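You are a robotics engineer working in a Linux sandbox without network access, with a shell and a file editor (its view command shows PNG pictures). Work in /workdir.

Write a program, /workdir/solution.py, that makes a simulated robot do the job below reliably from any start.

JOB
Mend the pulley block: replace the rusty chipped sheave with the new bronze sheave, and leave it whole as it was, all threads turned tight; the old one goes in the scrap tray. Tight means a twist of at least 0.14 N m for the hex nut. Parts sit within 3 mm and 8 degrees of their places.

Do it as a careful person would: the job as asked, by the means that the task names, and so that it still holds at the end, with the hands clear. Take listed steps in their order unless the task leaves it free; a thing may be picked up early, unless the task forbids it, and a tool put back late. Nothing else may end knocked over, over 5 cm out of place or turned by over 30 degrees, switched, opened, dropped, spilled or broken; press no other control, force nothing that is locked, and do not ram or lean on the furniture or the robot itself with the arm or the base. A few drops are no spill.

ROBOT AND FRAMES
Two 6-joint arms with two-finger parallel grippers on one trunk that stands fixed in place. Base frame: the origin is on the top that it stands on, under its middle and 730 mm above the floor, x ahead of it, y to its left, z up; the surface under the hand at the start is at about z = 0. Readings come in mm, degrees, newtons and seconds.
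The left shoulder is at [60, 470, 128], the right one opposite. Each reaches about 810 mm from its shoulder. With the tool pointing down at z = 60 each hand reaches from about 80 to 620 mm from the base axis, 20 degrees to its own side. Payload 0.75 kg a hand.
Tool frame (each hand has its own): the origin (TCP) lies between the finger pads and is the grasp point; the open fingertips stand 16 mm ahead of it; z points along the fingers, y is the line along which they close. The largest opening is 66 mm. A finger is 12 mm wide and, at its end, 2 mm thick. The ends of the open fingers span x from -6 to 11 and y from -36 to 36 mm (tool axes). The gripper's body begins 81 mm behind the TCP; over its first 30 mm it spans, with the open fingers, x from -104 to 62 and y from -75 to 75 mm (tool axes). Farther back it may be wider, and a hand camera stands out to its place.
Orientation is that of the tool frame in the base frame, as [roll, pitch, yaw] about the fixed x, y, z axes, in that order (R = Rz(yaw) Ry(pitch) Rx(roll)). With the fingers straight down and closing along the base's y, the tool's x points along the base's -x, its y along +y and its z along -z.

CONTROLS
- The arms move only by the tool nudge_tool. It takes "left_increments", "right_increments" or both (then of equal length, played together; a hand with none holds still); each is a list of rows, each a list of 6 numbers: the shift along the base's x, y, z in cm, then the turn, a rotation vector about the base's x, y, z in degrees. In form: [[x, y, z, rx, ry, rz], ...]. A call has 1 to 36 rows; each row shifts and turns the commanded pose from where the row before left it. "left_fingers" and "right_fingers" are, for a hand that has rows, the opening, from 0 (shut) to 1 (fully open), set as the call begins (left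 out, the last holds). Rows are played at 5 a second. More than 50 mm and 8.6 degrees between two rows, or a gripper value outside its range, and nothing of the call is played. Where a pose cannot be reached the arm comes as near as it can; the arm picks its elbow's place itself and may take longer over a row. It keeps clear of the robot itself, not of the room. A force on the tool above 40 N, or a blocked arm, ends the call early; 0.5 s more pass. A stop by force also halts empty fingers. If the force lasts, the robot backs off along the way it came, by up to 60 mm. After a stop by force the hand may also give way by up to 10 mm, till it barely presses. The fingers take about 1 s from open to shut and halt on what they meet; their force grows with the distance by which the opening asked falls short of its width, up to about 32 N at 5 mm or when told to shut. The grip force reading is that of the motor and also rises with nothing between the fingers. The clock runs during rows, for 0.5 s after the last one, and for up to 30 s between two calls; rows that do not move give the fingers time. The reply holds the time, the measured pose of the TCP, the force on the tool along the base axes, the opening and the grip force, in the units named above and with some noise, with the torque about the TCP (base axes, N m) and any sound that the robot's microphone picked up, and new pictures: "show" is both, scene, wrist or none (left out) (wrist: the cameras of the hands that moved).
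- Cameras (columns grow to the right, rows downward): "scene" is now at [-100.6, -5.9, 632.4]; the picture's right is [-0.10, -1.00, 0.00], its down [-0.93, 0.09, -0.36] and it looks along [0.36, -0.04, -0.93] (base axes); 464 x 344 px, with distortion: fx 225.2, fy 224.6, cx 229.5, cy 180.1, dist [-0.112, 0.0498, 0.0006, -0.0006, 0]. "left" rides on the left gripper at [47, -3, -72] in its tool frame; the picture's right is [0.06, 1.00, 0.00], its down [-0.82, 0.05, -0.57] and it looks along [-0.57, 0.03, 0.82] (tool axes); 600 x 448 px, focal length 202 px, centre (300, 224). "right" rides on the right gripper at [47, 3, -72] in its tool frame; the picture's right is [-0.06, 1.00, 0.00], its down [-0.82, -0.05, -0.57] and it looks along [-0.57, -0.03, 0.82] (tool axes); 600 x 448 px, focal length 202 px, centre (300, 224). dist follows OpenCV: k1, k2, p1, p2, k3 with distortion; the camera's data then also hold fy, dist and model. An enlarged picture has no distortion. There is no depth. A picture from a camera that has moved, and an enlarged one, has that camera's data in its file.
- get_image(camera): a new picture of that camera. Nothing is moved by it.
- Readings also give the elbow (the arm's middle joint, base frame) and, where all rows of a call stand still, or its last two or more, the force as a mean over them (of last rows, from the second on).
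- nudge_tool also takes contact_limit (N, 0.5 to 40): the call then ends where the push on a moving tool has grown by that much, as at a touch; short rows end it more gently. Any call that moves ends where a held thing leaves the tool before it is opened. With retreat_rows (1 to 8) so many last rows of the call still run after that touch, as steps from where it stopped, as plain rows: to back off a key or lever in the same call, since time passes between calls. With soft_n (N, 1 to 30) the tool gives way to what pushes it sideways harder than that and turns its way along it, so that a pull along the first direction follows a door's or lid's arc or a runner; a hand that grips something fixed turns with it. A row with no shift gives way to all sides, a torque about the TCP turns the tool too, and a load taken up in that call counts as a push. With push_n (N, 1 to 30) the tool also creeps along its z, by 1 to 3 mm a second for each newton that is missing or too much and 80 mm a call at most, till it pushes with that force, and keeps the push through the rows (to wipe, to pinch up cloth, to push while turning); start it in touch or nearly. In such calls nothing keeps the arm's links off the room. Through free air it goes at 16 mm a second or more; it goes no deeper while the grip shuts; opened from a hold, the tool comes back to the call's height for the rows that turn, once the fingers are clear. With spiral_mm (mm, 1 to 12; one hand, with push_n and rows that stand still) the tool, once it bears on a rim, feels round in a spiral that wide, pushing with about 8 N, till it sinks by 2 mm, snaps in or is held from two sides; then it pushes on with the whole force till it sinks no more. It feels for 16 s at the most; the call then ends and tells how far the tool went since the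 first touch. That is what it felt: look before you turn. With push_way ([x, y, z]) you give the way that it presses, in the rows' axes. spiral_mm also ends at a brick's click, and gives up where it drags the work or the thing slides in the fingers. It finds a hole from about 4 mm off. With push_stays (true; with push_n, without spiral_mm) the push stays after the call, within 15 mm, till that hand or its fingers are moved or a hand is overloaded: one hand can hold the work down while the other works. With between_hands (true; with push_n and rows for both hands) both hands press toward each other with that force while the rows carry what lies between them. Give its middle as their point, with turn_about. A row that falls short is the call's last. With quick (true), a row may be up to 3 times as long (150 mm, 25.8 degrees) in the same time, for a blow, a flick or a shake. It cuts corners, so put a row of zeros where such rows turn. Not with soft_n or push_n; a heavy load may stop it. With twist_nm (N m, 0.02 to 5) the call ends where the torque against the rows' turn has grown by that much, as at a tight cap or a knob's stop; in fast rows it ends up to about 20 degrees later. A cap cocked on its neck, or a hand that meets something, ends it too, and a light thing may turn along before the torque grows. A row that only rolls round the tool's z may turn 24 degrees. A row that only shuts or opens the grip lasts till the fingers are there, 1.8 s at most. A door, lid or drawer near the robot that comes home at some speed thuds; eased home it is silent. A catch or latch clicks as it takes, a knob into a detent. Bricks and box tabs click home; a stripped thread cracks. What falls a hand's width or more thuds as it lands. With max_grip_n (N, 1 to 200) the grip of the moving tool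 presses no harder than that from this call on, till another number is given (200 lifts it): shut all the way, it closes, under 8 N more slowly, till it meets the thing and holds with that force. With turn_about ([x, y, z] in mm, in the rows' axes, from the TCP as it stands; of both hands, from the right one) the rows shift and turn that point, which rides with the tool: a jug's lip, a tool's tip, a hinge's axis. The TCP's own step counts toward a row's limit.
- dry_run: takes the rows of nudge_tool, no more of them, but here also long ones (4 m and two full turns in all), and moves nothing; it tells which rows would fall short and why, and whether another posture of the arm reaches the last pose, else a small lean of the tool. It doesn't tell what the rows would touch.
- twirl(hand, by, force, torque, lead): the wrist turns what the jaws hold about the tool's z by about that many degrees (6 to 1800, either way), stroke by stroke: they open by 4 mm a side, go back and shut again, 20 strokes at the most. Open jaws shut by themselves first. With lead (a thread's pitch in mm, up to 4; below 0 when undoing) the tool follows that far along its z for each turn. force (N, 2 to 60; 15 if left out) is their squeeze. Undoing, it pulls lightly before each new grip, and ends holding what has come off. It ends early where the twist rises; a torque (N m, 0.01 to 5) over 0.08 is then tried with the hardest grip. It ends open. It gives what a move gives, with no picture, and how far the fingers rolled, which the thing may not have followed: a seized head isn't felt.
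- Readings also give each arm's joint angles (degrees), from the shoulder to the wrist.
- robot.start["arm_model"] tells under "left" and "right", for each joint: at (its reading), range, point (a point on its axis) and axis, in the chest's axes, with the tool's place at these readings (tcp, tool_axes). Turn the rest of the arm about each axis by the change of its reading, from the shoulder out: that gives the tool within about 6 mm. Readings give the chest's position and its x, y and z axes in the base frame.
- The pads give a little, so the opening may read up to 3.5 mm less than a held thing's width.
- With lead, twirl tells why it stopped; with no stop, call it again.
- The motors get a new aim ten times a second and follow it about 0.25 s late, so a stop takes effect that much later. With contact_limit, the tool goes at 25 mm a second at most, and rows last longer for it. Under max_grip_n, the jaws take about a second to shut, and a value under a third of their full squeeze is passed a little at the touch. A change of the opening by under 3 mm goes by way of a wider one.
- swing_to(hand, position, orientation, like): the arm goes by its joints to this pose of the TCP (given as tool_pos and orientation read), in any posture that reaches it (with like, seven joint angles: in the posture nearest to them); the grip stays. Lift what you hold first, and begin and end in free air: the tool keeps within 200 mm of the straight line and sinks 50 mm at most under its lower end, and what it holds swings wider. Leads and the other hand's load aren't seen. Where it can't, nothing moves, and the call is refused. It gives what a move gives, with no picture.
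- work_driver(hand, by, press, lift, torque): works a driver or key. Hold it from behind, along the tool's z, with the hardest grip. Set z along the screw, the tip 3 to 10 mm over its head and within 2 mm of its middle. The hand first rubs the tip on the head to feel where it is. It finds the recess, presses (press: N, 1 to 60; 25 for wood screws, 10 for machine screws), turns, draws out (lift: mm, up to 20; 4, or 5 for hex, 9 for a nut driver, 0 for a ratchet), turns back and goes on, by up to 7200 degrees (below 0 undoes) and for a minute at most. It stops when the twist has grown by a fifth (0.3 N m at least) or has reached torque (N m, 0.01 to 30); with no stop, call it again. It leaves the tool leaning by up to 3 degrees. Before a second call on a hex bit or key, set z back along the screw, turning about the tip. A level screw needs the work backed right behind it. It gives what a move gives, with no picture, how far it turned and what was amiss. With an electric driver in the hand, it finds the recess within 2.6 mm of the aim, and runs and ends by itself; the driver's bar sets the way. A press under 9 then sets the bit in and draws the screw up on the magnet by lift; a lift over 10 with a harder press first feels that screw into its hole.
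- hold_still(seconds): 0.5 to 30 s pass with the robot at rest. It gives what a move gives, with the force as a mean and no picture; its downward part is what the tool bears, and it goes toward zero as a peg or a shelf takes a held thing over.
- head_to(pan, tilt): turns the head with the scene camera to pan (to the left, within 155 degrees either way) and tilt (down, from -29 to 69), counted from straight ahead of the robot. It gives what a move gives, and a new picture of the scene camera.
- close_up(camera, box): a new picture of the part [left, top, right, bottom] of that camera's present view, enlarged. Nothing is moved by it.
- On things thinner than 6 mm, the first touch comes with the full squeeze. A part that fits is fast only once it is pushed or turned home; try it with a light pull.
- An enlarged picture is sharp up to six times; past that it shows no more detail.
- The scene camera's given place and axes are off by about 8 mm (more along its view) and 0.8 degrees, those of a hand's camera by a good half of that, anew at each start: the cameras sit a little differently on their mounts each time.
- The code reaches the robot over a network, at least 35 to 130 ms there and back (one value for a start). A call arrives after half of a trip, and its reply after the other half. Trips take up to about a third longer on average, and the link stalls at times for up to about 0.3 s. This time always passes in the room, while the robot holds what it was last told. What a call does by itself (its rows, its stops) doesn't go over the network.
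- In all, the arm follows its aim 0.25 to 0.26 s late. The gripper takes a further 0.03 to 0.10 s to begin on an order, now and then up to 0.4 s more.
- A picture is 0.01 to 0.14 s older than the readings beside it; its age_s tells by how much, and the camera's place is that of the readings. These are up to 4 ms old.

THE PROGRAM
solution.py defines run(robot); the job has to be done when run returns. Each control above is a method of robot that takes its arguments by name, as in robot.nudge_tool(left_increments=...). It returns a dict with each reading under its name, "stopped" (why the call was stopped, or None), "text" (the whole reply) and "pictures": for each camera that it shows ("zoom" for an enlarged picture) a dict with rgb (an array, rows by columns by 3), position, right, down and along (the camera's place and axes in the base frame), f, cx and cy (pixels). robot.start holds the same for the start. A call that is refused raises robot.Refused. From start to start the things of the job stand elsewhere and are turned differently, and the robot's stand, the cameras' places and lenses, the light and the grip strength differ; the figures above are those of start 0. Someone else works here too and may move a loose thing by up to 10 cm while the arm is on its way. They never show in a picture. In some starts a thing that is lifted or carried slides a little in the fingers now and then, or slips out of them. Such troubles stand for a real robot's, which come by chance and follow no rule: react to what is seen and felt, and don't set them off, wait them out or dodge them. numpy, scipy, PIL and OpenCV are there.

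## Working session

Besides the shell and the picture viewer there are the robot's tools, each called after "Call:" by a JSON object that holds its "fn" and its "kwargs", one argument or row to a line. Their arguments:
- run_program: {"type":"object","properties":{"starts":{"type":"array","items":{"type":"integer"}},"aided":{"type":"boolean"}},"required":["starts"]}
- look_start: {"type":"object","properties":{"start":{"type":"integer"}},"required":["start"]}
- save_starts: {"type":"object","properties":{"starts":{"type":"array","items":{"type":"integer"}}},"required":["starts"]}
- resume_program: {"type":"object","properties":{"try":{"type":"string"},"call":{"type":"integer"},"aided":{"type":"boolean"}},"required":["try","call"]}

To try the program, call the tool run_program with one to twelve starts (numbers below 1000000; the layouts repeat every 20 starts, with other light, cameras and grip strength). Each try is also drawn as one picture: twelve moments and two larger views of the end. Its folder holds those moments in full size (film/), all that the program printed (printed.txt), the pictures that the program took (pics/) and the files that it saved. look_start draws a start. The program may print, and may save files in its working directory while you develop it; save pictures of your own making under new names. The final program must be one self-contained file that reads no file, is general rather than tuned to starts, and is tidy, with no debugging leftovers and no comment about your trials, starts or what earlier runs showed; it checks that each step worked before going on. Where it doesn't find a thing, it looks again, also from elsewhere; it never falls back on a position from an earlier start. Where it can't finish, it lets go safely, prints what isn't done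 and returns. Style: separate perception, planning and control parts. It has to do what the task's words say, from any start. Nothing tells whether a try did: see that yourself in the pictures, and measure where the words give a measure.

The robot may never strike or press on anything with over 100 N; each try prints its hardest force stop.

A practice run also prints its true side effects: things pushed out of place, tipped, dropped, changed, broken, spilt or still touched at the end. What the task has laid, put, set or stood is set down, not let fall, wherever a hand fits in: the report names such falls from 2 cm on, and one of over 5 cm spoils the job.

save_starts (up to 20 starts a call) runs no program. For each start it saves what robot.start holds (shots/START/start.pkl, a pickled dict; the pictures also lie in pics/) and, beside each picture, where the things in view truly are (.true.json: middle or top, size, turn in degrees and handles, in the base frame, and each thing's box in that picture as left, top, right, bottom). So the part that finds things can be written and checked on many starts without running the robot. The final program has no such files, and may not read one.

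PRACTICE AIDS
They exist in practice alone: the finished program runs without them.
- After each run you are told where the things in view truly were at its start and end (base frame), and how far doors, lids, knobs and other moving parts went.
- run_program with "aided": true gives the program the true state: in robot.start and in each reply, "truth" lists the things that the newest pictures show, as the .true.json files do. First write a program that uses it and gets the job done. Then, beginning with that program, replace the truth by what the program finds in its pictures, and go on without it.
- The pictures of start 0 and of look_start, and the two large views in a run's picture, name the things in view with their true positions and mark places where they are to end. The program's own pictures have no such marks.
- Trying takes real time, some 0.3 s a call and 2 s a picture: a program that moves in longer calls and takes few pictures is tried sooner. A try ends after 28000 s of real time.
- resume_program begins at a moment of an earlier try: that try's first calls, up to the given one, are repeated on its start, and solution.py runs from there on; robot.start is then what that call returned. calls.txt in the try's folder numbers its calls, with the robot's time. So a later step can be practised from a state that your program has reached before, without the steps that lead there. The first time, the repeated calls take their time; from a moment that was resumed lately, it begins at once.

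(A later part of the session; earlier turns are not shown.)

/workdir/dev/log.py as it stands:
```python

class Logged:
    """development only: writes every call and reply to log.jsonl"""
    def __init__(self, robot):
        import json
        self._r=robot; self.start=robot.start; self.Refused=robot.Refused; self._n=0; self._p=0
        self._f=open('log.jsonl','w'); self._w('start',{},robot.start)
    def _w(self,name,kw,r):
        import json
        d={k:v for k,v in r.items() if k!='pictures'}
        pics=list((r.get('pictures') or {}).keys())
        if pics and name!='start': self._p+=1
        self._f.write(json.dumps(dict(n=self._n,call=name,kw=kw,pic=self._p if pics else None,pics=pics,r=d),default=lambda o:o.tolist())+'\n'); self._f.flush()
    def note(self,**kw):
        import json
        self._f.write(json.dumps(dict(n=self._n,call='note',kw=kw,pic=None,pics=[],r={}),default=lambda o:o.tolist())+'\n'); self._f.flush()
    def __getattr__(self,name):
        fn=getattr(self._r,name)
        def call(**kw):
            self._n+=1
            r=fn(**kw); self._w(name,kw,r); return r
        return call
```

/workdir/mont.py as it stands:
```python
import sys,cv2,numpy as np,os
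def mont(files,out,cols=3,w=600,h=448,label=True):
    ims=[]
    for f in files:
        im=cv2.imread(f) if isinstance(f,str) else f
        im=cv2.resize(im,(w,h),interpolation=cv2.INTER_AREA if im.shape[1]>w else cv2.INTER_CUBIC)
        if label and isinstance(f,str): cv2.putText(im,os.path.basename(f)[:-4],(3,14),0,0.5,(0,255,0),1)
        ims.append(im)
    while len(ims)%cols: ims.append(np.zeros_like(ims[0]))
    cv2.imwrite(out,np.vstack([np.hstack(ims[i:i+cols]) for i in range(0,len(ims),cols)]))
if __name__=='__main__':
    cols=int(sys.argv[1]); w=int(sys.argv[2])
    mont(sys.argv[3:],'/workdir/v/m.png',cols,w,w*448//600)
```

```bash
cd /workdir; ls runs/003_start1 runs/003_start1/pics | head -40; cat > dev/rl.py <<'E'
import json,numpy as np,cv2,glob,os
def load(run):
    f=glob.glob(f'/workdir/runs/{run}/**/log.jsonl',recursive=True)[0]
    return [json.loads(l) for l in open(f)]
def pic(run,n,name='zoom'):
    b=f'/workdir/runs/{run}/pics/{n:03d}_{name}'
    d=json.load(open(b+'.json'))
    d={k:(np.array(v) if isinstance(v,list) else v) for k,v in d.items()}
    d['rgb']=cv2.imread(b+'.png')[:,:,::-1].copy()
    return d
E
cd dev; python3 - <<'E'
from rl import *
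L=load('003_start1')
for e in L:
    if e['call']=='nudge_tool' and 'right_increments' in e['kw']:
        r=e['r']; print(e['n'],e['pic'],np.round(np.sum(e['kw']['right_increments'],0)*[10,10,10,1,1,1],1).tolist(),r['right_tool_pos'],r['right_orientation'],r.get('right_mean force'),r['right_gripper_width'])
E
cd ../runs/003_start1/pics; python3 /workdir/mont.py 4 450 $(ls *zoom.png | head -16)
```

```text
runs/003_start1:
calls.txt
film
film.png
log.jsonl
pics
printed.txt
solution.py

runs/003_start1/pics:
000_left.json
000_left.png
000_right.json
000_right.png
000_scene.json
000_scene.png
004_scene.json
004_scene.png
005_zoom.json
005_zoom.png
006_right.json
006_right.png
007_zoom.json
007_zoom.png
008_right.json
008_right.png
010_zoom.json
010_zoom.png
011_right.json
011_right.png
012_zoom.json
012_zoom.png
013_right.json
013_right.png
015_zoom.json
015_zoom.png
016_right.json
016_right.png
017_zoom.json
017_zoom.png
2 None [-63.5, -164.4, -10.0, 0.4, -0.3, 0.2] [251.9, -328.3, 251.6] [-180.0, -0.2, -179.9] [5.67, 5.32, 3.86] 66.1
5 3 [94.0, 319.0, -150.0, 0.0, 0.0, -27.0] [343.9, -15.7, 100.0] [-179.8, 0.8, 153.0] [-6.36, -10.71, -2.16] 66.1
7 5 [0.0, 0.0, 0.0, 0.0, 0.0, 60.0] [341.7, -12.9, 100.5] [179.7, -0.1, -147.3] [-3.81, -5.33, -0.07] 66.1
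9 7 [0.0, 0.0, 0.0, 0.0, 0.0, -120.0] [344.6, -14.4, 100.1] [179.7, 1.5, 93.0] [-9.3, -15.57, -3.55] 66.1
11 9 [0.0, 0.0, 0.0, 0.0, 0.0, -60.0] [344.6, -13.4, 100.4] [179.2, 1.5, 63.3] None 66.1
13 11 [0.0, 0.0, 0.0, 0.0, 0.0, 120.0] [343.6, -13.1, 88.1] [-178.9, -0.5, -177.0] [3.55, 6.69, 0.66] 66.1
15 13 [0.0, 0.0, -25.0, 0.0, 0.0, 0.0] [343.1, -14.3, 67.7] [-179.3, -0.2, -176.9] [5.48, 9.77, 2.07] 66.1
17 15 [-30.0, 40.0, 55.0, 0.0, 0.0, 0.0] [316.5, 25.9, 128.7] [180.0, 0.3, -177.0] [-8.53, -17.28, -4.58] 66.1
19 17 [0.0, -80.0, 0.0, 0.0, 0.0, 0.0] [314.8, -52.9, 116.7] [-178.5, -0.8, -177.0] [7.57, 13.11, 1.29] 66.1
21 19 [0.0, 40.0, 50.0, 0.0, 0.0, 0.0] [316.2, -14.0, 180.2] [179.9, 0.3, -177.0] [-7.99, -15.11, -5.43] 66.1
23 None [-100.0, 0.0, -80.0, 0.0, 0.0, 27.0] [215.3, -15.2, 86.1] [-179.0, -1.4, -150.4] [4.93, 13.35, 0.26] 66.1
24 None [0.0, 0.0, 0.0, 0.0, 0.0, 0.0] [215.1, -15.2, 86.2] [-178.9, -1.4, -150.4] [4.2, 11.23, -0.22] 66.1
25 None [0.0, 0.0, 0.0, 0.0, 0.0, 0.0] [215.0, -15.3, 86.4] [-178.9, -1.3, -150.3] [3.78, 10.01, -0.61] 66.1
27 None [0.0, 0.0, 0.0, 0.0, 0.0, 0.0] [215.1, -15.5, 86.6] [-178.9, -1.3, -150.2] [3.91, 9.9, -0.7] 40.0
28 None [0.0, 0.0, 0.0, 0.0, 0.0, 0.0] [215.2, -15.4, 86.8] [-178.9, -1.2, -150.2] [3.75, 9.43, -0.62] 40.0
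30 None [0.0, 0.0, 0.0, 0.0, 0.0, 0.0] [215.4, -15.6, 87.1] [-178.9, -1.1, -150.2] [3.77, 9.66, -0.7] 20.0
31 None [0.0, 0.0, 0.0, 0.0, 0.0, 0.0] [215.2, -15.6, 87.3] [-178.9, -1.1, -150.2] [3.55, 9.36, -0.72] 20.0
33 None [0.0, 0.0, 0.0, 0.0, 0.0, 0.0] [214.4, -15.2, 87.6] [-179.0, -1.2, -150.3] [3.06, 8.35, -1.08] 0.0
34 None [0.0, 0.0, 0.0, 0.0, 0.0, 0.0] [214.3, -15.3, 87.8] [-179.0, -1.2, -150.3] [2.8, 7.86, -0.94] 0.0
36 None [0.0, 0.0, 0.0, 0.0, 0.0, 0.0] [214.0, -15.0, 88.1] [-179.2, -1.2, -150.0] [3.11, 8.81, -0.53] 65.8
37 None [1.0, 0.0, 0.0, 0.0, 0.0, 0.0] [214.0, -15.1, 88.4] [-179.2, -1.2, -149.8] [1.86, 5.78, -1.09] 65.8
38 None [1.0, 0.0, 0.0, 0.0, 0.0, 0.0] [214.4, -15.1, 88.8] [-179.3, -1.1, -149.8] [-0.95, -0.35, -3.25] 65.8
39 None [1.0, 0.0, 0.0, 0.0, 0.0, 0.0] [215.5, -15.2, 89.0] [-179.3, -1.1, -149.8] [-0.22, 0.26, -2.66] 65.8
40 None [1.0, 0.0, 0.0, 0.0, 0.0, 0.0] [216.4, -15.4, 89.6] [-179.3, -1.1, -149.8] [0.22, 1.7, -1.88] 65.8
41 None [1.0, 0.0, 0.0, 0.0, 0.0, 0.0] [217.2, -15.3, 89.8] [-179.4, -1.0, -149.8] [-1.35, -3.17, -3.53] 65.8
42 None [1.0, 0.0, 0.0, 0.0, 0.0, 0.0] [218.6, -15.3, 90.7] [-179.5, -0.9, -149.8] [-2.62, -5.44, -4.31] 65.8
43 None [-1.0, 0.0, 0.0, 0.0, 0.0, 0.0] [218.8, -15.1, 91.1] [-179.5, -0.9, -149.8] [-1.39, -2.33, -3.14] 65.8
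44 None [-1.0, 0.0, 0.0, 0.0, 0.0, 0.0] [218.5, -14.9, 91.3] [-179.5, -0.9, -149.8] [0.43, 1.16, -2.27] 65.8
45 None [-1.0, 0.0, 0.0, 0.0, 0.0, 0.0] [218.5, -14.9, 91.6] [-179.5, -0.9, -149.8] [0.36, 1.56, -1.98] 65.8
46 None [-1.0, 0.0, 0.0, 0.0, 0.0, 0.0] [217.5, -14.4, 91.8] [-179.6, -0.8, -149.8] [0.85, 1.27, -1.1] 65.8
47 None [-1.0, 0.0, 0.0, 0.0, 0.0, 0.0] [217.4, -14.3, 92.0] [-179.6, -0.8, -149.8] [0.75, 0.55, -1.67] 65.8
48 None [-1.0, 0.0, 0.0, 0.0, 0.0, 0.0] [216.4, -14.2, 91.9] [-179.6, -0.8, -149.8] [2.16, 4.75, -0.56] 65.8
49 None [-1.0, 0.0, 0.0, 0.0, 0.0, 0.0] [215.6, -14.6, 91.4] [-179.5, -0.9, -149.8] [3.82, 10.5, 1.69] 65.8
50 None [-1.0, 0.0, 0.0, 0.0, 0.0, 0.0] [214.8, -15.0, 90.9] [-179.5, -1.0, -149.8] [4.15, 10.72, 1.47] 65.8
51 None [-1.0, 0.0, 0.0, 0.0, 0.0, 0.0] [213.6, -14.7, 91.0] [-179.5, -1.0, -149.8] [3.25, 7.37, -0.17] 65.8
52 None [-1.0, 0.0, 0.0, 0.0, 0.0, 0.0] [212.5, -14.4, 91.0] [-179.5, -1.0, -149.9] [2.78, 7.29, -0.34] 65.8
53 None [1.0, 0.0, 0.0, 0.0, 0.0, 0.0] [212.4, -14.4, 91.2] [-179.5, -1.0, -149.8] [1.45, 4.08, -0.94] 65.8
54 None [1.0, 0.0, 0.0, 0.0, 0.0, 0.0] [212.4, -14.4, 91.3] [-179.5, -0.9, -149.8] [1.91, 6.51, -0.46] 65.8
55 None [1.0, 0.0, 0.0, 0.0, 0.0, 0.0] [212.4, -14.4, 91.5] [-179.5, -0.9, -149.9] [0.92, 2.04, -1.47] 65.8
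56 None [1.0, 0.0, 0.0, 0.0, 0.0, 0.0] [213.1, -14.6, 91.9] [-179.5, -0.9, -149.8] [0.64, 4.41, -0.48] 65.8
57 None [0.0, 1.0, 0.0, 0.0, 0.0, 0.0] [213.2, -14.6, 92.1] [-179.5, -0.9, -149.8] [-0.21, 0.4, -1.63] 65.8
58 None [0.0, 1.0, 0.0, 0.0, 0.0, 0.0] [213.2, -14.1, 92.6] [-179.6, -0.8, -149.8] [-2.21, -5.95, -3.65] 65.8
59 None [0.0, 1.0, 0.0, 0.0, 0.0, 0.0] [213.9, -12.7, 95.1] [-179.8, -0.6, -149.8] [-3.02, -8.89, -3.52] 65.8
60 None [0.0, 1.0, 0.0, 0.0, 0.0, 0.0] [214.2, -12.1, 95.8] [-179.9, -0.5, -149.8] [-3.26, -8.61, -3.26] 65.8
61 None [0.0, 1.0, 0.0, 0.0, 0.0, 0.0] [214.8, -10.9, 97.4] [180.0, -0.4, -149.8] [-3.83, -10.28, -3.1] 65.8
62 None [0.0, 1.0, 0.0, 0.0, 0.0, 0.0] [214.9, -10.5, 97.8] [180.0, -0.3, -149.8] [-3.44, -10.09, -3.01] 65.8
63 None [0.0, -1.0, 0.0, 0.0, 0.0, 0.0] [214.6, -10.1, 98.5] [179.9, -0.3, -149.8] [-1.77, -6.6, -2.0] 65.8
64 None [0.0, -1.0, 0.0, 0.0, 0.0, 0.0] [214.6, -10.1, 98.5] [179.9, -0.3, -149.8] [0.26, 0.14, 0.74] 65.8
65 None [0.0, -1.0, 0.0, 0.0, 0.0, 0.0] [214.5, -10.3, 98.3] [179.9, -0.3, -149.8] [2.2, 5.97, 2.42] 65.8
66 None [0.0, -1.0, 0.0, 0.0, 0.0, 0.0] [214.1, -11.7, 96.6] [-179.9, -0.5, -149.8] [2.61, 7.87, 2.32] 65.8
67 None [0.0, -1.0, 0.0, 0.0, 0.0, 0.0] [213.8, -12.9, 94.6] [-179.7, -0.7, -149.8] [2.63, 9.23, 1.88] 65.8
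68 None [0.0, -1.0, 0.0, 0.0, 0.0, 0.0] [213.9, -13.1, 94.4] [-179.7, -0.7, -149.8] [2.58, 8.61, 1.24] 65.8
69 None [0.0, -1.0, 0.0, 0.0, 0.0, 0.0] [213.4, -14.7, 92.1] [-179.6, -0.9, -149.8] [3.11, 10.61, 1.53] 65.8
70 None [0.0, -1.0, 0.0, 0.0, 0.0, 0.0] [213.4, -14.9, 92.0] [-179.6, -0.9, -149.8] [2.99, 10.1, 1.12] 65.8
71 None [0.0, -1.0, 0.0, 0.0, 0.0, 0.0] [213.6, -16.6, 90.5] [-179.4, -1.1, -149.8] [3.46, 11.58, 1.18] 65.8
72 None [0.0, -1.0, 0.0, 0.0, 0.0, 0.0] [213.4, -17.5, 89.1] [-179.3, -1.2, -149.8] [3.52, 12.22, 1.43] 65.8
73 None [0.0, 1.0, 0.0, 0.0, 0.0, 0.0] [213.4, -17.6, 89.2] [-179.3, -1.2, -149.8] [2.98, 9.43, -0.19] 65.8
74 None [0.0, 1.0, 0.0, 0.0, 0.0, 0.0] [213.5, -17.5, 89.5] [-179.3, -1.2, -149.8] [-0.22, 0.72, -2.16] 65.8
75 None [0.0, 1.0, 0.0, 0.0, 0.0, 0.0] [213.6, -17.3, 89.9] [-179.4, -1.1, -149.8] [0.31, 0.79, -1.85] 65.8
76 None [0.0, 1.0, 0.0, 0.0, 0.0, 0.0] [214.2, -16.4, 91.1] [-179.5, -1.0, -149.8] [-1.94, -5.77, -4.21] 65.8
77 None [0.0, 0.0, 1.0, 0.0, 0.0, 0.0] [214.4, -15.6, 93.3] [-179.6, -0.9, -149.8] [-2.11, -6.54, -4.01] 65.8
78 None [0.0, 0.0, 1.0, 0.0, 0.0, 0.0] [214.5, -15.4, 93.8] [-179.6, -0.8, -149.8] [-2.01, -6.1, -3.92] 65.8
79 None [0.0, 0.0, 1.0, 0.0, 0.0, 0.0] [214.1, -15.5, 94.1] [-179.6, -0.9, -149.8] [-1.15, -3.62, -3.72] 65.8
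80 None [0.0, 0.0, 1.0, 0.0, 0.0, 0.0] [214.1, -15.5, 95.5] [-179.5, -1.0, -149.8] [-1.94, -6.1, -4.08] 65.8
81 None [0.0, 0.0, 1.0, 0.0, 0.0, 0.0] [214.2, -15.4, 95.9] [-179.6, -0.9, -149.8] [-0.1, -0.52, -2.29] 65.8
82 None [0.0, 0.0, 1.0, 0.0, 0.0, 0.0] [214.1, -15.6, 96.3] [-179.5, -1.0, -149.8] [-0.83, -2.95, -4.2] 65.8
83 None [0.0, 0.0, -1.0, 0.0, 0.0, 0.0] [214.1, -15.5, 96.6] [-179.5, -1.0, -149.8] [-0.04, -0.01, -2.38] 65.8
84 None [0.0, 0.0, -1.0, 0.0, 0.0, 0.0] [214.2, -15.4, 96.8] [-179.5, -0.9, -149.8] [0.99, 3.08, -0.64] 65.8
85 None [0.0, 0.0, -1.0, 0.0, 0.0, 0.0] [214.2, -15.3, 96.6] [-179.6, -0.9, -149.8] [1.36, 4.66, 0.71] 65.8
86 None [0.0, 0.0, -1.0, 0.0, 0.0, 0.0] [214.3, -15.0, 96.6] [-179.7, -0.8, -149.8] [1.8, 5.08, 1.11] 65.8
87 None [0.0, 0.0, -1.0, 0.0, 0.0, 0.0] [214.5, -14.8, 96.7] [-179.7, -0.7, -149.8] [1.06, 4.26, 1.36] 65.8
88 None [0.0, 0.0, -1.0, 0.0, 0.0, 0.0] [214.7, -14.4, 96.6] [-179.8, -0.6, -149.8] [1.16, 3.51, 1.62] 65.8
89 None [0.0, 0.0, -1.0, 0.0, 0.0, 0.0] [214.9, -14.0, 96.7] [-180.0, -0.5, -149.8] [2.54, 7.57, 2.53] 65.8
90 None [0.0, 0.0, -1.0, 0.0, 0.0, 0.0] [215.1, -13.6, 96.3] [179.9, -0.4, -149.8] [1.86, 5.48, 2.88] 65.8
91 None [0.0, 0.0, -1.0, 0.0, 0.0, 0.0] [215.0, -13.7, 95.6] [-180.0, -0.4, -149.8] [2.44, 7.6, 2.93] 65.8
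92 None [0.0, 0.0, -1.0, 0.0, 0.0, 0.0] [215.0, -13.6, 94.4] [179.9, -0.3, -149.9] [2.34, 7.03, 2.81] 65.8
93 None [0.0, 0.0, 1.0, 0.0, 0.0, 0.0] [215.0, -13.7, 94.3] [179.9, -0.3, -149.9] [-0.29, -0.35, 0.3] 65.8
94 None [0.0, 0.0, 1.0, 0.0, 0.0, 0.0] [215.1, -13.7, 94.4] [179.9, -0.3, -149.9] [-0.26, -2.56, -1.61] 65.8
95 None [0.0, 0.0, 1.0, 0.0, 0.0, 0.0] [214.7, -15.3, 94.7] [-179.7, -0.6, -149.8] [-2.26, -7.54, -3.5] 65.8
96 None [0.0, 0.0, 1.0, 0.0, 0.0, 0.0] [214.8, -15.1, 95.0] [-179.7, -0.6, -149.8] [-2.34, -7.17, -3.26] 65.8
97 None [36.0, -319.0, 150.0, 0.0, 0.0, 0.0] [252.5, -331.9, 249.9] [179.6, -0.9, -149.9] [2.98, 2.69, -1.64] 65.8
```

View /workdir/v/m.png

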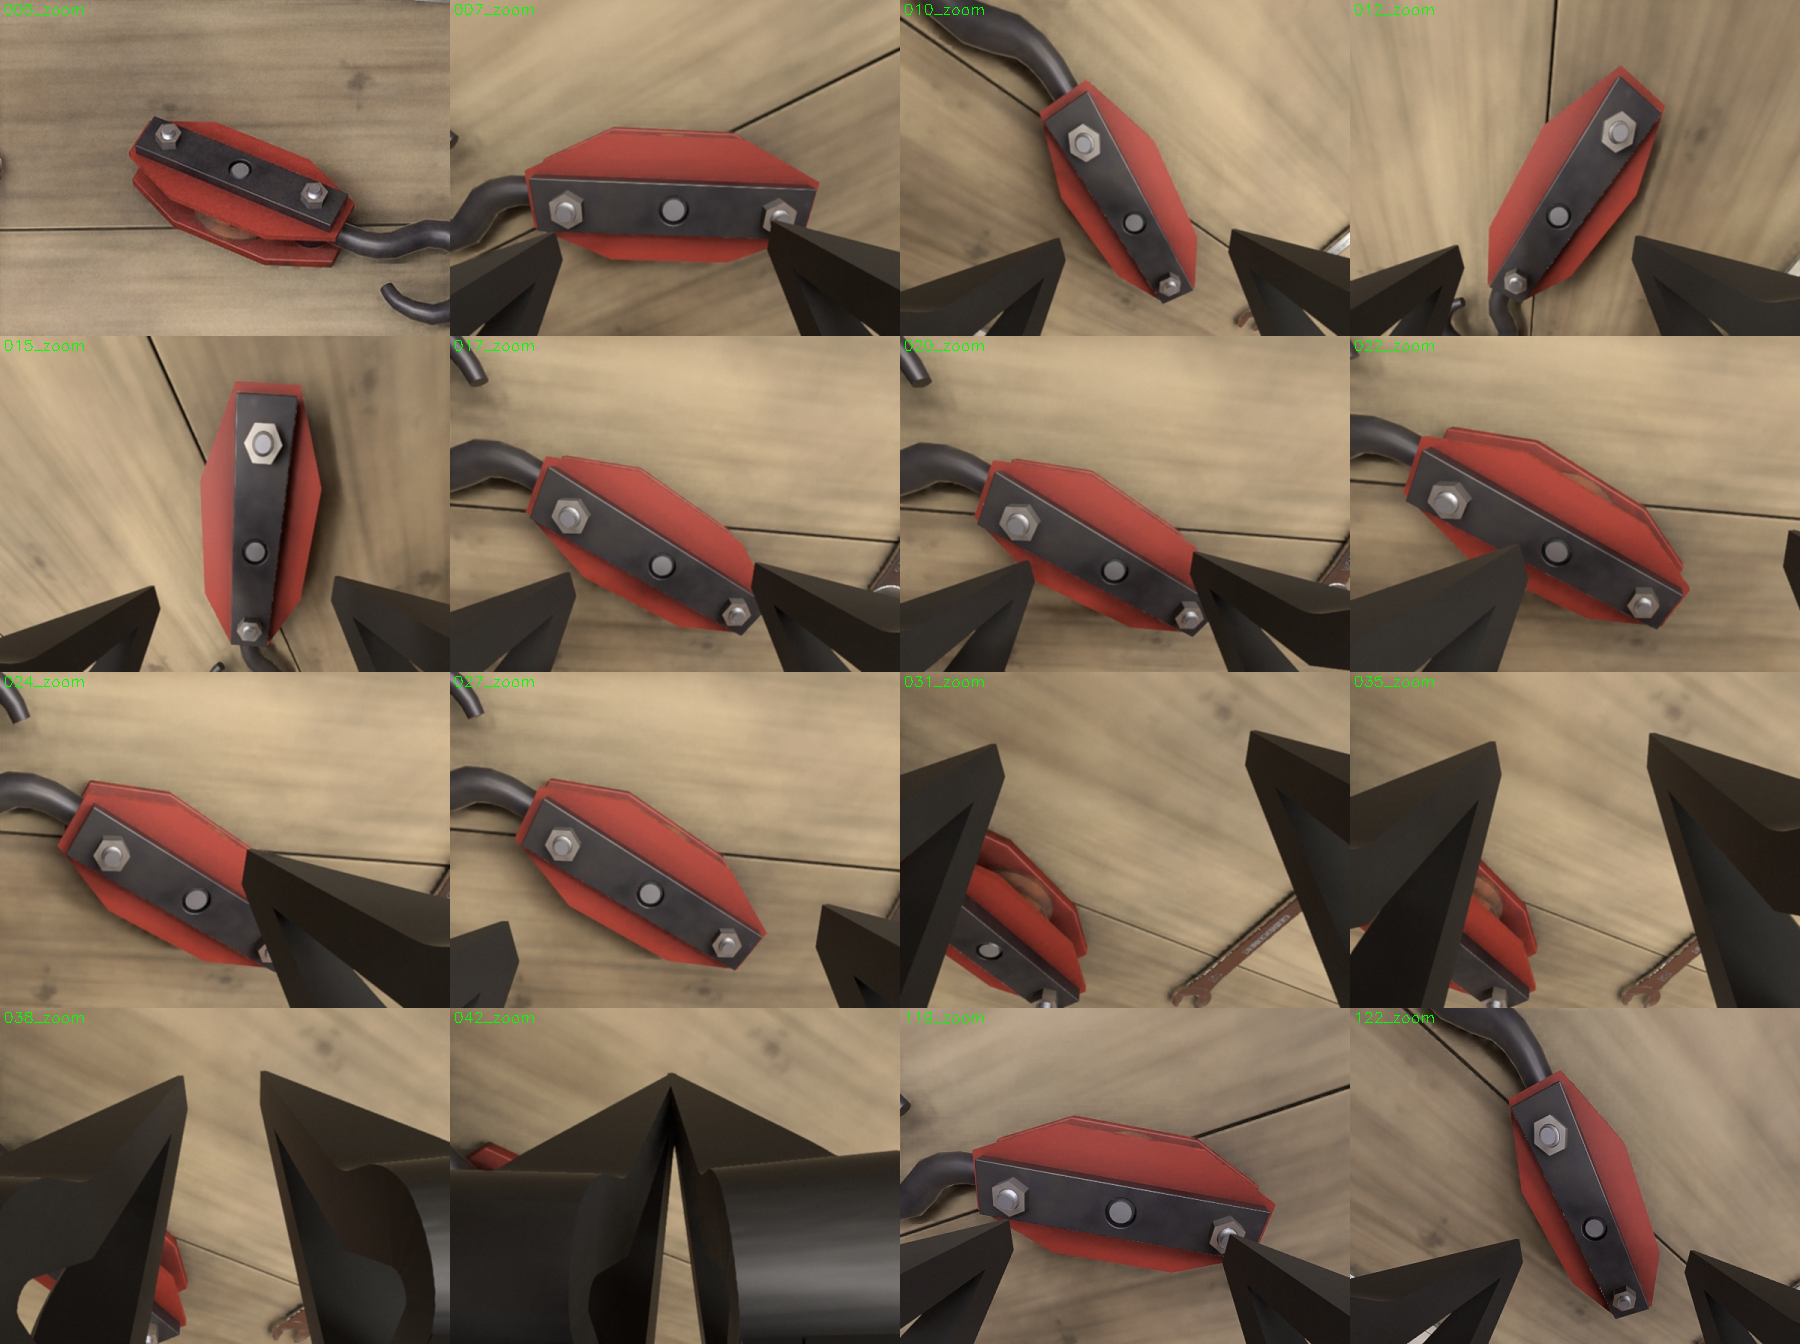

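```bash
cd /workdir/dev && cat > kin.py <<'E'
import numpy as np
from scipy.spatial.transform import Rotation as Rot
def rotvec(w): return Rot.from_rotvec(w).as_matrix()
def logrot(R): return Rot.from_matrix(R).as_rotvec()
def pose(p,R):
    T=np.eye(4); T[:3,:3]=R; T[:3,3]=p; return T
def down(yaw): return Rot.from_euler('z',yaw,degrees=True).as_matrix()@np.diag([-1.,1,-1])
def rpose(r,h): return pose(r[h+'_tool_pos'],Rot.from_euler('xyz',r[h+'_orientation'],degrees=True).as_matrix())
IDX=[0,1,3,4,5,6]
def rq(r,h): return np.radians(np.array(r[h+'_joint angles'])[IDX])
class Chain:
    def __init__(s,start,h):
        m=start['arm_model'][h]; C=np.array(start['chest position'])*0+[0,0,128.]
        s.q0=np.radians(np.array(m['at'])[IDX]); s.lim=np.radians(np.array(m['range'])[IDX])
        s.pt=np.array(m['point'])[IDX]+C; s.ax=np.array(m['axis'])[IDX]; s.ax/=np.linalg.norm(s.ax,axis=1)[:,None]
        s.T0=pose(np.array(m['tcp'])+C,Rot.from_matrix(np.array(m['tool_axes']).T).as_matrix())
    def fk(s,q,jac=False):
        T=np.eye(4); A=[];P=[]
        Rs=Rot.from_rotvec(s.ax*(q-s.q0)[:,None]).as_matrix()
        for i in range(6):
            A.append(T[:3,:3]@s.ax[i]); P.append(T[:3,:3]@s.pt[i]+T[:3,3])
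            T=T@pose(s.pt[i]-Rs[i]@s.pt[i],Rs[i])
        T=T@s.T0
        if not jac: return T
        A=np.array(A); return T,np.vstack([np.cross(A,T[:3,3]-np.array(P)).T,A.T])
    def ik(s,T,q):
        q=np.array(q,float)
        for _ in range(50):
            F,J=s.fk(q,True); e=np.r_[T[:3,3]-F[:3,3],logrot(T[:3,:3]@F[:3,:3].T)]
            dq=np.linalg.solve(J,e); dq*=min(1,0.3/max(abs(dq).max(),1e-9)); q+=dq
            if abs(dq).max()<1e-7: break
        return q
E
python3 - <<'E'
from rl import *; from kin import *
np.set_printoptions(precision=2,suppress=True,linewidth=200)
L=load('003_start9'); st=L[0]['r']
for h in ['right','left']:
  C=Chain(st,h); cmd=rpose(st,h)
  for e in L:
    if e['call']=='nudge_tool' and h+'_increments' in e['kw']:
        for row in e['kw'][h+'_increments']:
            cmd=pose(cmd[:3,3]+np.array(row[:3])*10,rotvec(np.radians(row[3:]))@cmd[:3,:3])
        r=e['r']; q=rq(r,h); T=rpose(r,h); F,J=C.fk(q,True); qm=C.ik(T,q); qc=C.ik(cmd,q)
        w=np.r_[np.array(r.get(h+'_mean force') or r[h+'_wrist_force'])/1000,r[h+'_wrist_torque']]
        if e['n']<26 or e['n']>96 or 56<e['n']<70: print(e['n'],'fkerr',F[:3,3]-T[:3,3],'cmd-q',np.degrees(qc-qm),'tau',J.T@w, r['stopped'])
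print([e['r']['text'] for e in load('003_start1') if e['n']==11][0][-900:])
E
```

```text
2 fkerr [ 0.23 -0.32  0.36] cmd-q [-0.2  -0.45  0.09  0.   -0.14 -0.3 ] tau [ 0.19 -0.09 -2.37  0.14 -1.06 -0.01] None
5 fkerr [ 0.09 -0.09  0.25] cmd-q [ 0.3   0.83 -1.51  0.01  0.39  0.1 ] tau [ 0.06  1.12  3.57  0.    2.05 -0.01] None
7 fkerr [-0.55  0.08  0.14] cmd-q [ 0.16  0.59 -1.08 -0.47  0.25  0.08] tau [0.08 0.42 2.33 0.02 1.68 0.01] None
9 fkerr [ 0.18  0.01 -0.08] cmd-q [-0.32  0.24 -0.62  0.83 -0.13 -0.73] tau [-0.06 -0.34  0.7   0.05  0.54  0.02] None
11 fkerr [ 0.31 -0.04  0.04] cmd-q [-0.33 -0.22  0.26  0.59 -1.64 -0.37] tau [ 0.02  0.58  2.36 -0.02  1.69 -0.04] None
13 fkerr [0.03 0.28 0.2 ] cmd-q [-0.2  -0.19 -0.91  0.16  0.55 -0.34] tau [ 0.04 -1.27 -2.91 -0.   -1.46  0.05] None
15 fkerr [0.12 0.4  0.16] cmd-q [-0.18  1.06 -1.1   0.21  0.69 -0.44] tau [-0.2  -1.7  -1.77 -0.2  -0.42 -0.02] None
17 fkerr [-0.23  0.18  0.36] cmd-q [-0.07  1.36 -2.9   0.22  1.59 -0.1 ] tau [-0.06  1.13  3.69 -0.03  2.33 -0.03] None
19 fkerr [ 0.12 -0.3  -0.25] cmd-q [ 0.02 -0.93 -0.73  0.16  0.53 -0.21] tau [ 0.24 -0.31 -3.34  0.08 -2.09  0.01] None
21 fkerr [-0.54 -0.06 -0.17] cmd-q [ 0.25  0.89 -1.13  0.15  0.37  0.15] tau [-0.08  1.08  3.46 -0.06  2.07 -0.02] None
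23 fkerr [-0.11 -0.4  -0.27] cmd-q [-0.2  -0.97  0.13  0.56 -0.58 -0.49] tau [-0.14 -0.49 -3.12 -0.12 -1.81 -0.03] None
24 fkerr [ 0.07  0.14 -0.17] cmd-q [-0.21 -0.94  0.06  0.56 -0.54 -0.5 ] tau [-0.15 -0.49 -2.9  -0.08 -1.67  0.02] None
25 fkerr [ 0.05 -0.28 -0.66] cmd-q [-0.22 -0.91  0.02  0.56 -0.53 -0.51] tau [-0.25 -0.24 -2.69 -0.17 -1.66 -0.04] None
57 fkerr [-0.5  -0.26  0.01] cmd-q [-0.42 -0.26 -0.69  0.56 -0.06 -0.81] tau [0.15 0.69 0.97 0.15 0.3  0.06] None
58 fkerr [-0.37  0.17 -0.02] cmd-q [-0.37 -0.01 -0.87  0.52  0.06 -0.75] tau [-0.    1.27  2.97  0.08  1.32  0.05] None
59 fkerr [-0.36  0.38  0.17] cmd-q [-0.38  0.15 -1.04  0.62  0.1  -0.8 ] tau [0.07 1.29 2.71 0.14 1.18 0.05] None
60 fkerr [-0.26 -0.06  0.04] cmd-q [-0.36  0.31 -0.96  0.57  0.05 -0.75] tau [0.04 1.22 3.13 0.05 1.51 0.01] None
61 fkerr [-0.52  0.08  0.01] cmd-q [-0.31  0.51 -0.96  0.61  0.16 -0.71] tau [-0.2   1.07  3.5  -0.06  1.83  0.02] None
62 fkerr [-0.27 -0.03 -0.4 ] cmd-q [-0.31  0.5  -0.87  0.61  0.08 -0.71] tau [-0.01  1.08  3.7   0.01  1.95 -0.01] None
63 fkerr [-0.17 -0.13 -0.4 ] cmd-q [-0.35  0.38 -0.67  0.58  0.11 -0.74] tau [-0.2  -0.14  0.55 -0.11  0.48 -0.03] None
64 fkerr [-0.07 -0.13 -0.4 ] cmd-q [-0.4   0.14 -0.32  0.61 -0.11 -0.8 ] tau [-0.13 -0.21  0.3  -0.04  0.23  0.  ] None
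65 fkerr [-0.09 -0.24 -0.39] cmd-q [-0.43  0.01 -0.22  0.61 -0.07 -0.73] tau [-0.11 -1.06 -2.18 -0.   -0.96  0.01] None
66 fkerr [-0.2  -0.45 -0.28] cmd-q [-0.42 -0.22  0.01  0.53 -0.19 -0.69] tau [ 0.04 -0.82 -2.32 -0.01 -1.24 -0.05] None
67 fkerr [-0.24 -0.39 -0.05] cmd-q [-0.47 -0.4  -0.08  0.6  -0.22 -0.77] tau [ 0.07 -0.66 -2.35  0.04 -1.19  0.02] None
68 fkerr [-0.1   0.12 -0.43] cmd-q [-0.48 -0.52 -0.01  0.54 -0.38 -0.76] tau [ 0.08 -0.75 -2.79  0.06 -1.49  0.01] None
69 fkerr [-0.23 -0.11 -0.3 ] cmd-q [-0.52 -0.75  0.1   0.58 -0.46 -0.92] tau [-0.01 -0.62 -2.9   0.04 -1.58  0.02] None
97 fkerr [-0.26  0.01 -0.02] cmd-q [-0.2  -0.18 -0.92  0.14  0.12 -0.39] tau [-0.03  1.18  1.49 -0.02 -0.26  0.02] None
1 fkerr [0.37 0.1  0.29] cmd-q [ 0.4  -0.43  2.18 -0.38 -1.6   0.26] tau [ 0.1  -0.17 -2.51  0.01 -1.63  0.03] None
98 fkerr [ 0.03 -0.01 -0.46] cmd-q [-0.34  1.86 -2.63  0.69  0.93 -0.35] tau [-0.09  2.24  3.93  0.05  3.58 -0.05] None
100 fkerr [ 0.03  0.11 -0.25] cmd-q [-0.4   0.07  0.7   1.17 -1.56 -0.41] tau [-0.37  0.72  1.82 -0.09  1.99 -0.01] None
102 fkerr [ 0.14  0.07 -0.6 ] cmd-q [ 0.09  0.16 -1.11 -0.84  0.12 -0.52] tau [0.18 0.73 0.87 0.17 0.74 0.01] None
104 fkerr [-0.63 -0.1  -0.35] cmd-q [-0.46 -2.59  5.85  1.34 -4.85 29.53] tau [ 0.1  -0.25  0.81 -0.02  1.43 -0.01] None
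106 fkerr [ 0.29 -0.19 -0.48] cmd-q [-0.14 -0.35 -2.5   0.14  1.23 29.19] tau [ 0.22 -1.22 -3.26  0.05 -3.39  0.06] None
108 fkerr [ 0.18 -0.28 -0.23] cmd-q [-0.01 -1.37  0.1   0.11 -0.13 29.3 ] tau [ 0.23 -2.01 -4.5   0.01 -4.19  0.03] None
110 fkerr [ 0.37  0.44 -0.33] cmd-q [ 0.1  -1.   -0.37  0.17  0.02 29.51] tau [ 0.12 -1.38 -4.42  0.   -3.4  -0.04] None
112 fkerr [0.44 0.15 0.31] cmd-q [ 1.17  1.55 -0.4   0.16 -0.84 30.62] tau [ 0.33  0.97  1.73  0.09  2.11 -0.04] None
114 fkerr [-0.34 -0.2  -0.4 ] cmd-q [  0.93  14.47 -29.57   0.15  13.74  30.28] tau [ 0.32 -1.78 -4.46  0.07 -4.11  0.07] None
116 fkerr [0.08 0.04 0.52] cmd-q [  0.87   5.83 -12.23  -0.18   5.04  29.81] tau [-0.22 -0.76 -4.03 -0.06 -2.95  0.05] None
117 fkerr [0.2  0.38 0.01] cmd-q [  0.85   5.86 -12.28  -0.18   5.07  29.79] tau [-0.24 -0.76 -3.98 -0.09 -2.9   0.03] None
118 fkerr [ 0.46  0.07 -0.42] cmd-q [  0.82   5.96 -12.57  -0.18   5.25  29.77] tau [-0.   -0.85 -4.11  0.03 -2.97 -0.02] None
120 fkerr [-0.32 -0.33 -0.26] cmd-q [  0.84   6.34 -13.07  -0.23   5.59  30.09] tau [-0.21  0.41 -1.64 -0.02 -1.65  0.04] None
121 fkerr [-0.2  -0.4   0.42] cmd-q [  0.83   6.36 -13.05  -0.23   5.56  30.08] tau [-0.18  0.48 -1.44 -0.05 -1.47  0.01] None
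123 fkerr [-0.   -0.4   0.12] cmd-q [  0.77   6.43 -13.12  -0.15   5.62  30.11] tau [-0.23  0.48 -1.37 -0.06 -1.43  0.04] None
124 fkerr [ 0.2  -0.3  -0.08] cmd-q [  0.75   6.42 -13.07  -0.15   5.57  30.09] tau [-0.28  0.29 -1.4  -0.07 -1.39  0.04] None
126 fkerr [0.22 0.08 0.1 ] cmd-q [  0.76   6.49 -13.15  -0.21   5.66  30.11] tau [-0.25  0.16 -1.96 -0.05 -1.67 -0.02] None
127 fkerr [ 0.32 -0.02 -0.1 ] cmd-q [  0.76   6.53 -13.17  -0.21   5.65  30.1 ] tau [-0.18  0.11 -1.96 -0.07 -1.65 -0.02] None
129 fkerr [ 0.74 -0.08  0.38] cmd-q [  0.71   6.56 -13.15  -0.21   5.59  30.06] tau [-0.02  0.27 -1.62 -0.02 -1.44 -0.02] None
130 fkerr [0.46 0.12 0.05] cmd-q [ 6.59  2.41 -1.4  -0.98 -2.01 35.98] tau [ 0.05  1.07  1.28 -0.01 -0.35  0.04] None
54.3]
left_orientation: [-179.7, -0.2, -179.8]
left_wrist_force: [2.7, -2.2, 0.5]
left_wrist_torque: [0.03, -0.02, 0.0]
left_gripper_width: 66.1
left_grip_force: 0.1
left_joint angles: [36.3, -23.1, 0.0, 108.0, 0.4, 95.1, 36.5]
left_elbow: [8.9, 507.0, 426.9]
right_tool_pos: [344.6, -13.4, 100.4]
right_orientation: [179.2, 1.5, 63.3]
right_wrist_force: [-6.7, -9.5, -1.7]
right_wrist_torque: [0.07, -0.14, 0.04]
right_gripper_width: 66.1
right_grip_force: 0.0
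right_joint angles: [58.4, 41.4, 0.0, 51.2, -0.9, 88.8, 175.1]
right_elbow: [187.0, -262.9, 314.0]
right hand out of reach, approached as far as the arm can: row 5 (row 5: joint 6 at its end (1 is at the shoulder); short by 1.0 mm and 8.0 degrees)
right joints allow a turn about the tool's z of: [0.0, -350.0]
chest position: [0.1, -0.0, 127.9]
chest axes: [[1.0, 0.0, 0.0], [0.0, 1.0, 0.0], [0.0, 0.0, 1.0]]
head pan, tilt: [-0.6, 63.9]
```

```bash
cd /workdir/dev && python3 - <<'E'
from rl import *; from kin import *
np.set_printoptions(precision=1,suppress=True,linewidth=200)
L=load('003_start9'); st=L[0]['r']
for h in ['right','left']:
  cmd=rpose(st,h); print(st[h+'_tool_pos'],st[h+'_orientation']); t0=0
  for e in L:
    if e['call']=='nudge_tool' and h+'_increments' in e['kw']:
        for row in e['kw'][h+'_increments']:
            cmd=pose(cmd[:3,3]+np.array(row[:3])*10,rotvec(np.radians(row[3:]))@cmd[:3,:3])
        r=e['r']
        if e['n']<24 or 96<e['n']<118: print(e['n'],len(e['kw'][h+'_increments']),round(r['clock']-t0,1),cmd[:3,3],r[h+'_tool_pos'],r[h+'_orientation'],r[h+'_joint angles'],[l for l in r['text'].split('\n') if 'reach' in l or 'short' in l])
    t0=e['r'].get('clock',t0)
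print(L[5]['r'].keys())
E
```

```text
[302.6, -288.8, 337.7] [-179.6, -0.5, -179.9]
2 7 1.9 [ 250. -330.  250.] [250.1, -328.9, 248.6] [-179.7, -0.4, 179.9] [36.5, -22.7, 0.0, 108.7, 0.0, 94.5, 36.6] []
5 15 3.7 [286. -57. 100.] [285.5, -63.0, 99.2] [-179.8, -0.2, -162.2] [61.0, 24.0, 0.0, 81.2, 0.0, 75.0, 43.2] []
7 10 2.6 [286. -57. 100.] [283.8, -60.4, 99.4] [179.5, -0.1, -102.2] [61.2, 24.3, 0.0, 80.7, 0.5, 75.3, -16.8] []
9 18 4.2 [286. -57. 100.] [284.6, -60.0, 98.9] [-179.7, 0.9, 137.8] [61.6, 24.7, 0.0, 80.2, -0.8, 75.6, 104.0] []
11 10 2.7 [286. -57. 100.] [283.2, -60.7, 99.6] [179.9, 1.7, 78.1] [61.6, 25.1, 0.0, 79.4, -0.6, 77.0, 163.6] []
13 17 4.2 [286. -57. 100.] [283.8, -58.8, 93.8] [-179.5, -0.3, -162.1] [61.5, 25.1, 0.0, 80.5, -0.1, 74.9, 43.6] []
15 3 1.4 [286. -57.  75.] [284.2, -58.7, 78.2] [179.7, 0.6, -162.2] [61.5, 25.3, 0.0, 83.3, -0.2, 70.7, 43.7] []
17 5 1.6 [256. -17. 130.] [253.6, -23.0, 126.6] [-179.9, 0.2, -162.0] [66.7, 27.1, 0.0, 70.8, -0.2, 82.0, 48.7] []
19 6 1.8 [256. -97. 130.] [255.8, -98.9, 119.5] [-179.1, -0.7, -162.2] [62.2, 15.1, 0.0, 91.0, -0.1, 75.2, 44.4] []
21 5 1.7 [256. -57. 180.] [256.7, -61.4, 181.2] [-180.0, 0.2, -162.1] [64.4, 18.8, 0.0, 73.5, -0.1, 87.6, 46.4] []
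23 8 2.2 [156. -57. 100.] [155.9, -58.9, 93.5] [-178.5, 0.2, 179.9] [77.1, 17.2, 0.0, 93.1, -0.5, 71.2, 77.3] []
97 16 3.8 [ 250. -330.  250.] [248.1, -331.0, 244.5] [-179.3, -0.7, 179.8] [36.6, -23.0, 0.0, 109.8, -0.1, 94.2, 36.7] []
[290.1, 13.1, 216.7] [179.2, -0.4, 179.9]
1 15 3.6 [250. 330. 250.] [251.8, 329.1, 259.6] [-179.6, -0.1, -179.9] [35.9, -22.7, 0.0, 106.6, 0.4, 95.9, 36.1] []
98 19 4.3 [286. -57. 100.] [283.8, -54.3, 104.9] [-179.9, 0.7, -161.9] [67.1, 51.5, 0.0, 31.6, -0.6, 96.8, 85.1] []
100 10 2.7 [286. -57. 100.] [284.7, -53.8, 104.4] [-179.5, 1.3, -101.8] [67.2, 53.2, 0.0, 28.4, -1.2, 99.2, 145.1] []
102 18 4.2 [286. -57. 100.] [283.1, -55.4, 95.9] [-179.6, -1.1, 138.5] [66.7, 53.2, 0.0, 30.1, 0.8, 97.6, 25.3] []
104 25 4.6 [286. -57. 100.] [285.0, -54.6, 104.3] [-178.8, 1.7, -71.7] [67.3, 55.8, 0.0, 23.4, -1.3, 102.4, 175.2] ['left hand out of reach, approached as far as the arm can: row 20 (row 20: joint 6 at its end (1 is at the shoulder); short by 1.0 mm and 6.0 degrees)']
106 17 4.0 [286. -57. 100.] [283.9, -54.4, 83.5] [178.6, -0.8, 168.7] [66.9, 53.7, 0.0, 31.5, -0.1, 96.4, 55.6] []
108 3 1.3 [286. -57.  75.] [285.6, -55.5, 61.8] [178.8, -0.7, 168.7] [66.8, 53.7, 0.0, 35.6, -0.1, 92.1, 55.5] []
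110 5 1.6 [256. -17. 130.] [256.9, -15.2, 118.9] [178.8, -0.6, 168.6] [67.9, 37.1, 0.0, 55.4, -0.1, 88.9, 56.5] []
112 6 1.2 [256. -97. 130.] [257.6, -64.4, 134.5] [-179.8, 0.3, 168.6] [69.7, 55.8, 0.0, 17.3, -0.1, 106.6, 58.2] ['left hand out of reach, approached as far as the arm can: row 3 (row 3: the arm is stretched; short by 8.0 mm and 0.0 degrees)']
114 5 1.7 [256. -57. 180.] [255.0, -28.0, 168.0] [178.8, -0.6, 168.7] [68.7, 42.0, 0.0, 37.2, -0.1, 102.2, 57.3] []
116 8 2.3 [156. -57. 100.] [157.5, -26.2, 89.9] [179.1, -1.0, 151.1] [78.8, 33.5, 0.0, 67.1, 0.2, 80.7, 49.8] []
117 3 1.2 [156. -57. 100.] [157.3, -26.1, 89.9] [179.1, -1.0, 151.1] [78.8, 33.5, 0.0, 67.2, 0.2, 80.7, 49.8] []
dict_keys(['stopped', 'text', 'clock', 'left_tool_pos', 'left_orientation', 'left_wrist_force', 'left_mean force', 'left_wrist_torque', 'left_gripper_width', 'left_grip_force', 'left_joint angles', 'left_elbow', 'right_tool_pos', 'right_orientation', 'right_wrist_force', 'right_mean force', 'right_wrist_torque', 'right_gripper_width', 'right_grip_force', 'right_joint angles', 'right_elbow', "right joints allow a turn about the tool's z of", 'chest position', 'chest axes', 'head pan, tilt', 'truth'])
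```

```bash
cd /workdir && cat > dev/ex3.py <<'E'
class Arm:
    def __init__(s,robot,h):
        s.robot=robot; s.h=h; s.r=robot.start; s.cmd=rpose(s.r,h); s.C=Chain(robot.start,h)
    def go(s,T,fing=None,step=25,rest=1,**kw):
        d=T[:3,3]-s.cmd[:3,3]; w=np.degrees(logrot(T[:3,:3]@s.cmd[:3,:3].T))
        n=int(max(1,np.ceil(np.linalg.norm(d)/step),np.ceil(np.linalg.norm(w)/8)))
        a={s.h+'_increments':[[*(d/10/n),*(w/n)]]*n+[[0]*6]*rest}
        if fing is not None: a[s.h+'_fingers']=fing
        s.r=s.robot.nudge_tool(**a,**kw); s.cmd=T.copy()
        return s.r
def run(robot):
    robot=Logged(robot)
    L=Arm(robot,'left'); A=Arm(robot,'right')
    L.go(pose([250,400,250],down(0)))
    H=pose([290,-80,130],down(0))
    A.go(H)
    q0=A.C.ik(H,rq(A.r,'right'))
    for j in range(6):
        robot.note(j=j)
        q=q0.copy(); st=np.radians([.12,.25,.25,.25,.25,.25][j])
        for s in [1]*7+[-1]*14+[1]*7:
            q[j]+=s*st; A.go(A.C.fk(q))
    rng=np.random.default_rng(0)
    robot.note(j=9)
    for k in range(20):
        d=rng.normal(size=3); d*=rng.choice([10,30,60])/np.linalg.norm(d); d[2]=max(d[2],-40)
        A.go(pose(H[:3,3]+d,H[:3,:3])); A.go(H,step=[25,5][k%2])
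E
cat dev/kin.py dev/ex3.py dev/log.py > solution.py
```

```text
(no output)
```

Call:
{"fn": "run_program", "kwargs": {
  "starts": [9],
  "aided": true
}}

```text
start 9: the program ran to its end; ended at 226 s after 210 calls; force stops 0; side effects: none; picture: runs/004_start9/film.png
truly, at the start (base frame, mm): hook block middle [302.0, -101.0, 26.0], turned -72.0 degrees; new bronze sheave middle [110.0, 154.0, 10.0], turned -43.0 degrees; upper cheek middle [286.0, -57.0, 35.0], turned -72.0 degrees; hex nut middle [272.0, -13.0, 44.0], turned -72.0 degrees; hex nut middle [300.0, -101.0, 44.0], turned -72.0 degrees; scrap top [242.0, -312.0, 4.0], turned -82.0 degrees; spanner middle [258.0, 67.0, 4.0], turned -6.0 degrees; scrap tray middle [242.0, -312.0, 13.0], turned -82.0 degrees; pulley block leaflet middle [582.0, -132.0, 133.0], turned -75.0 degrees
truly, at the end (base frame, mm): hook block middle [302.0, -101.0, 26.0], turned -72.0 degrees; new bronze sheave middle [110.0, 154.0, 10.0], turned -43.0 degrees; upper cheek middle [286.0, -57.0, 35.0], turned -72.0 degrees; hex nut middle [272.0, -13.0, 44.0], turned -72.0 degrees; hex nut middle [300.0, -101.0, 44.0], turned -72.0 degrees; rusty chipped sheave middle [286.0, -57.0, 17.0], turned -72.0 degrees; scrap top [242.0, -312.0, 4.0], turned -82.0 degrees; spanner middle [258.0, 67.0, 4.0], turned -6.0 degrees; scrap tray middle [242.0, -312.0, 13.0], turned -82.0 degrees; pulley block leaflet middle [582.0, -132.0, 133.0], turned -75.0 degrees
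```

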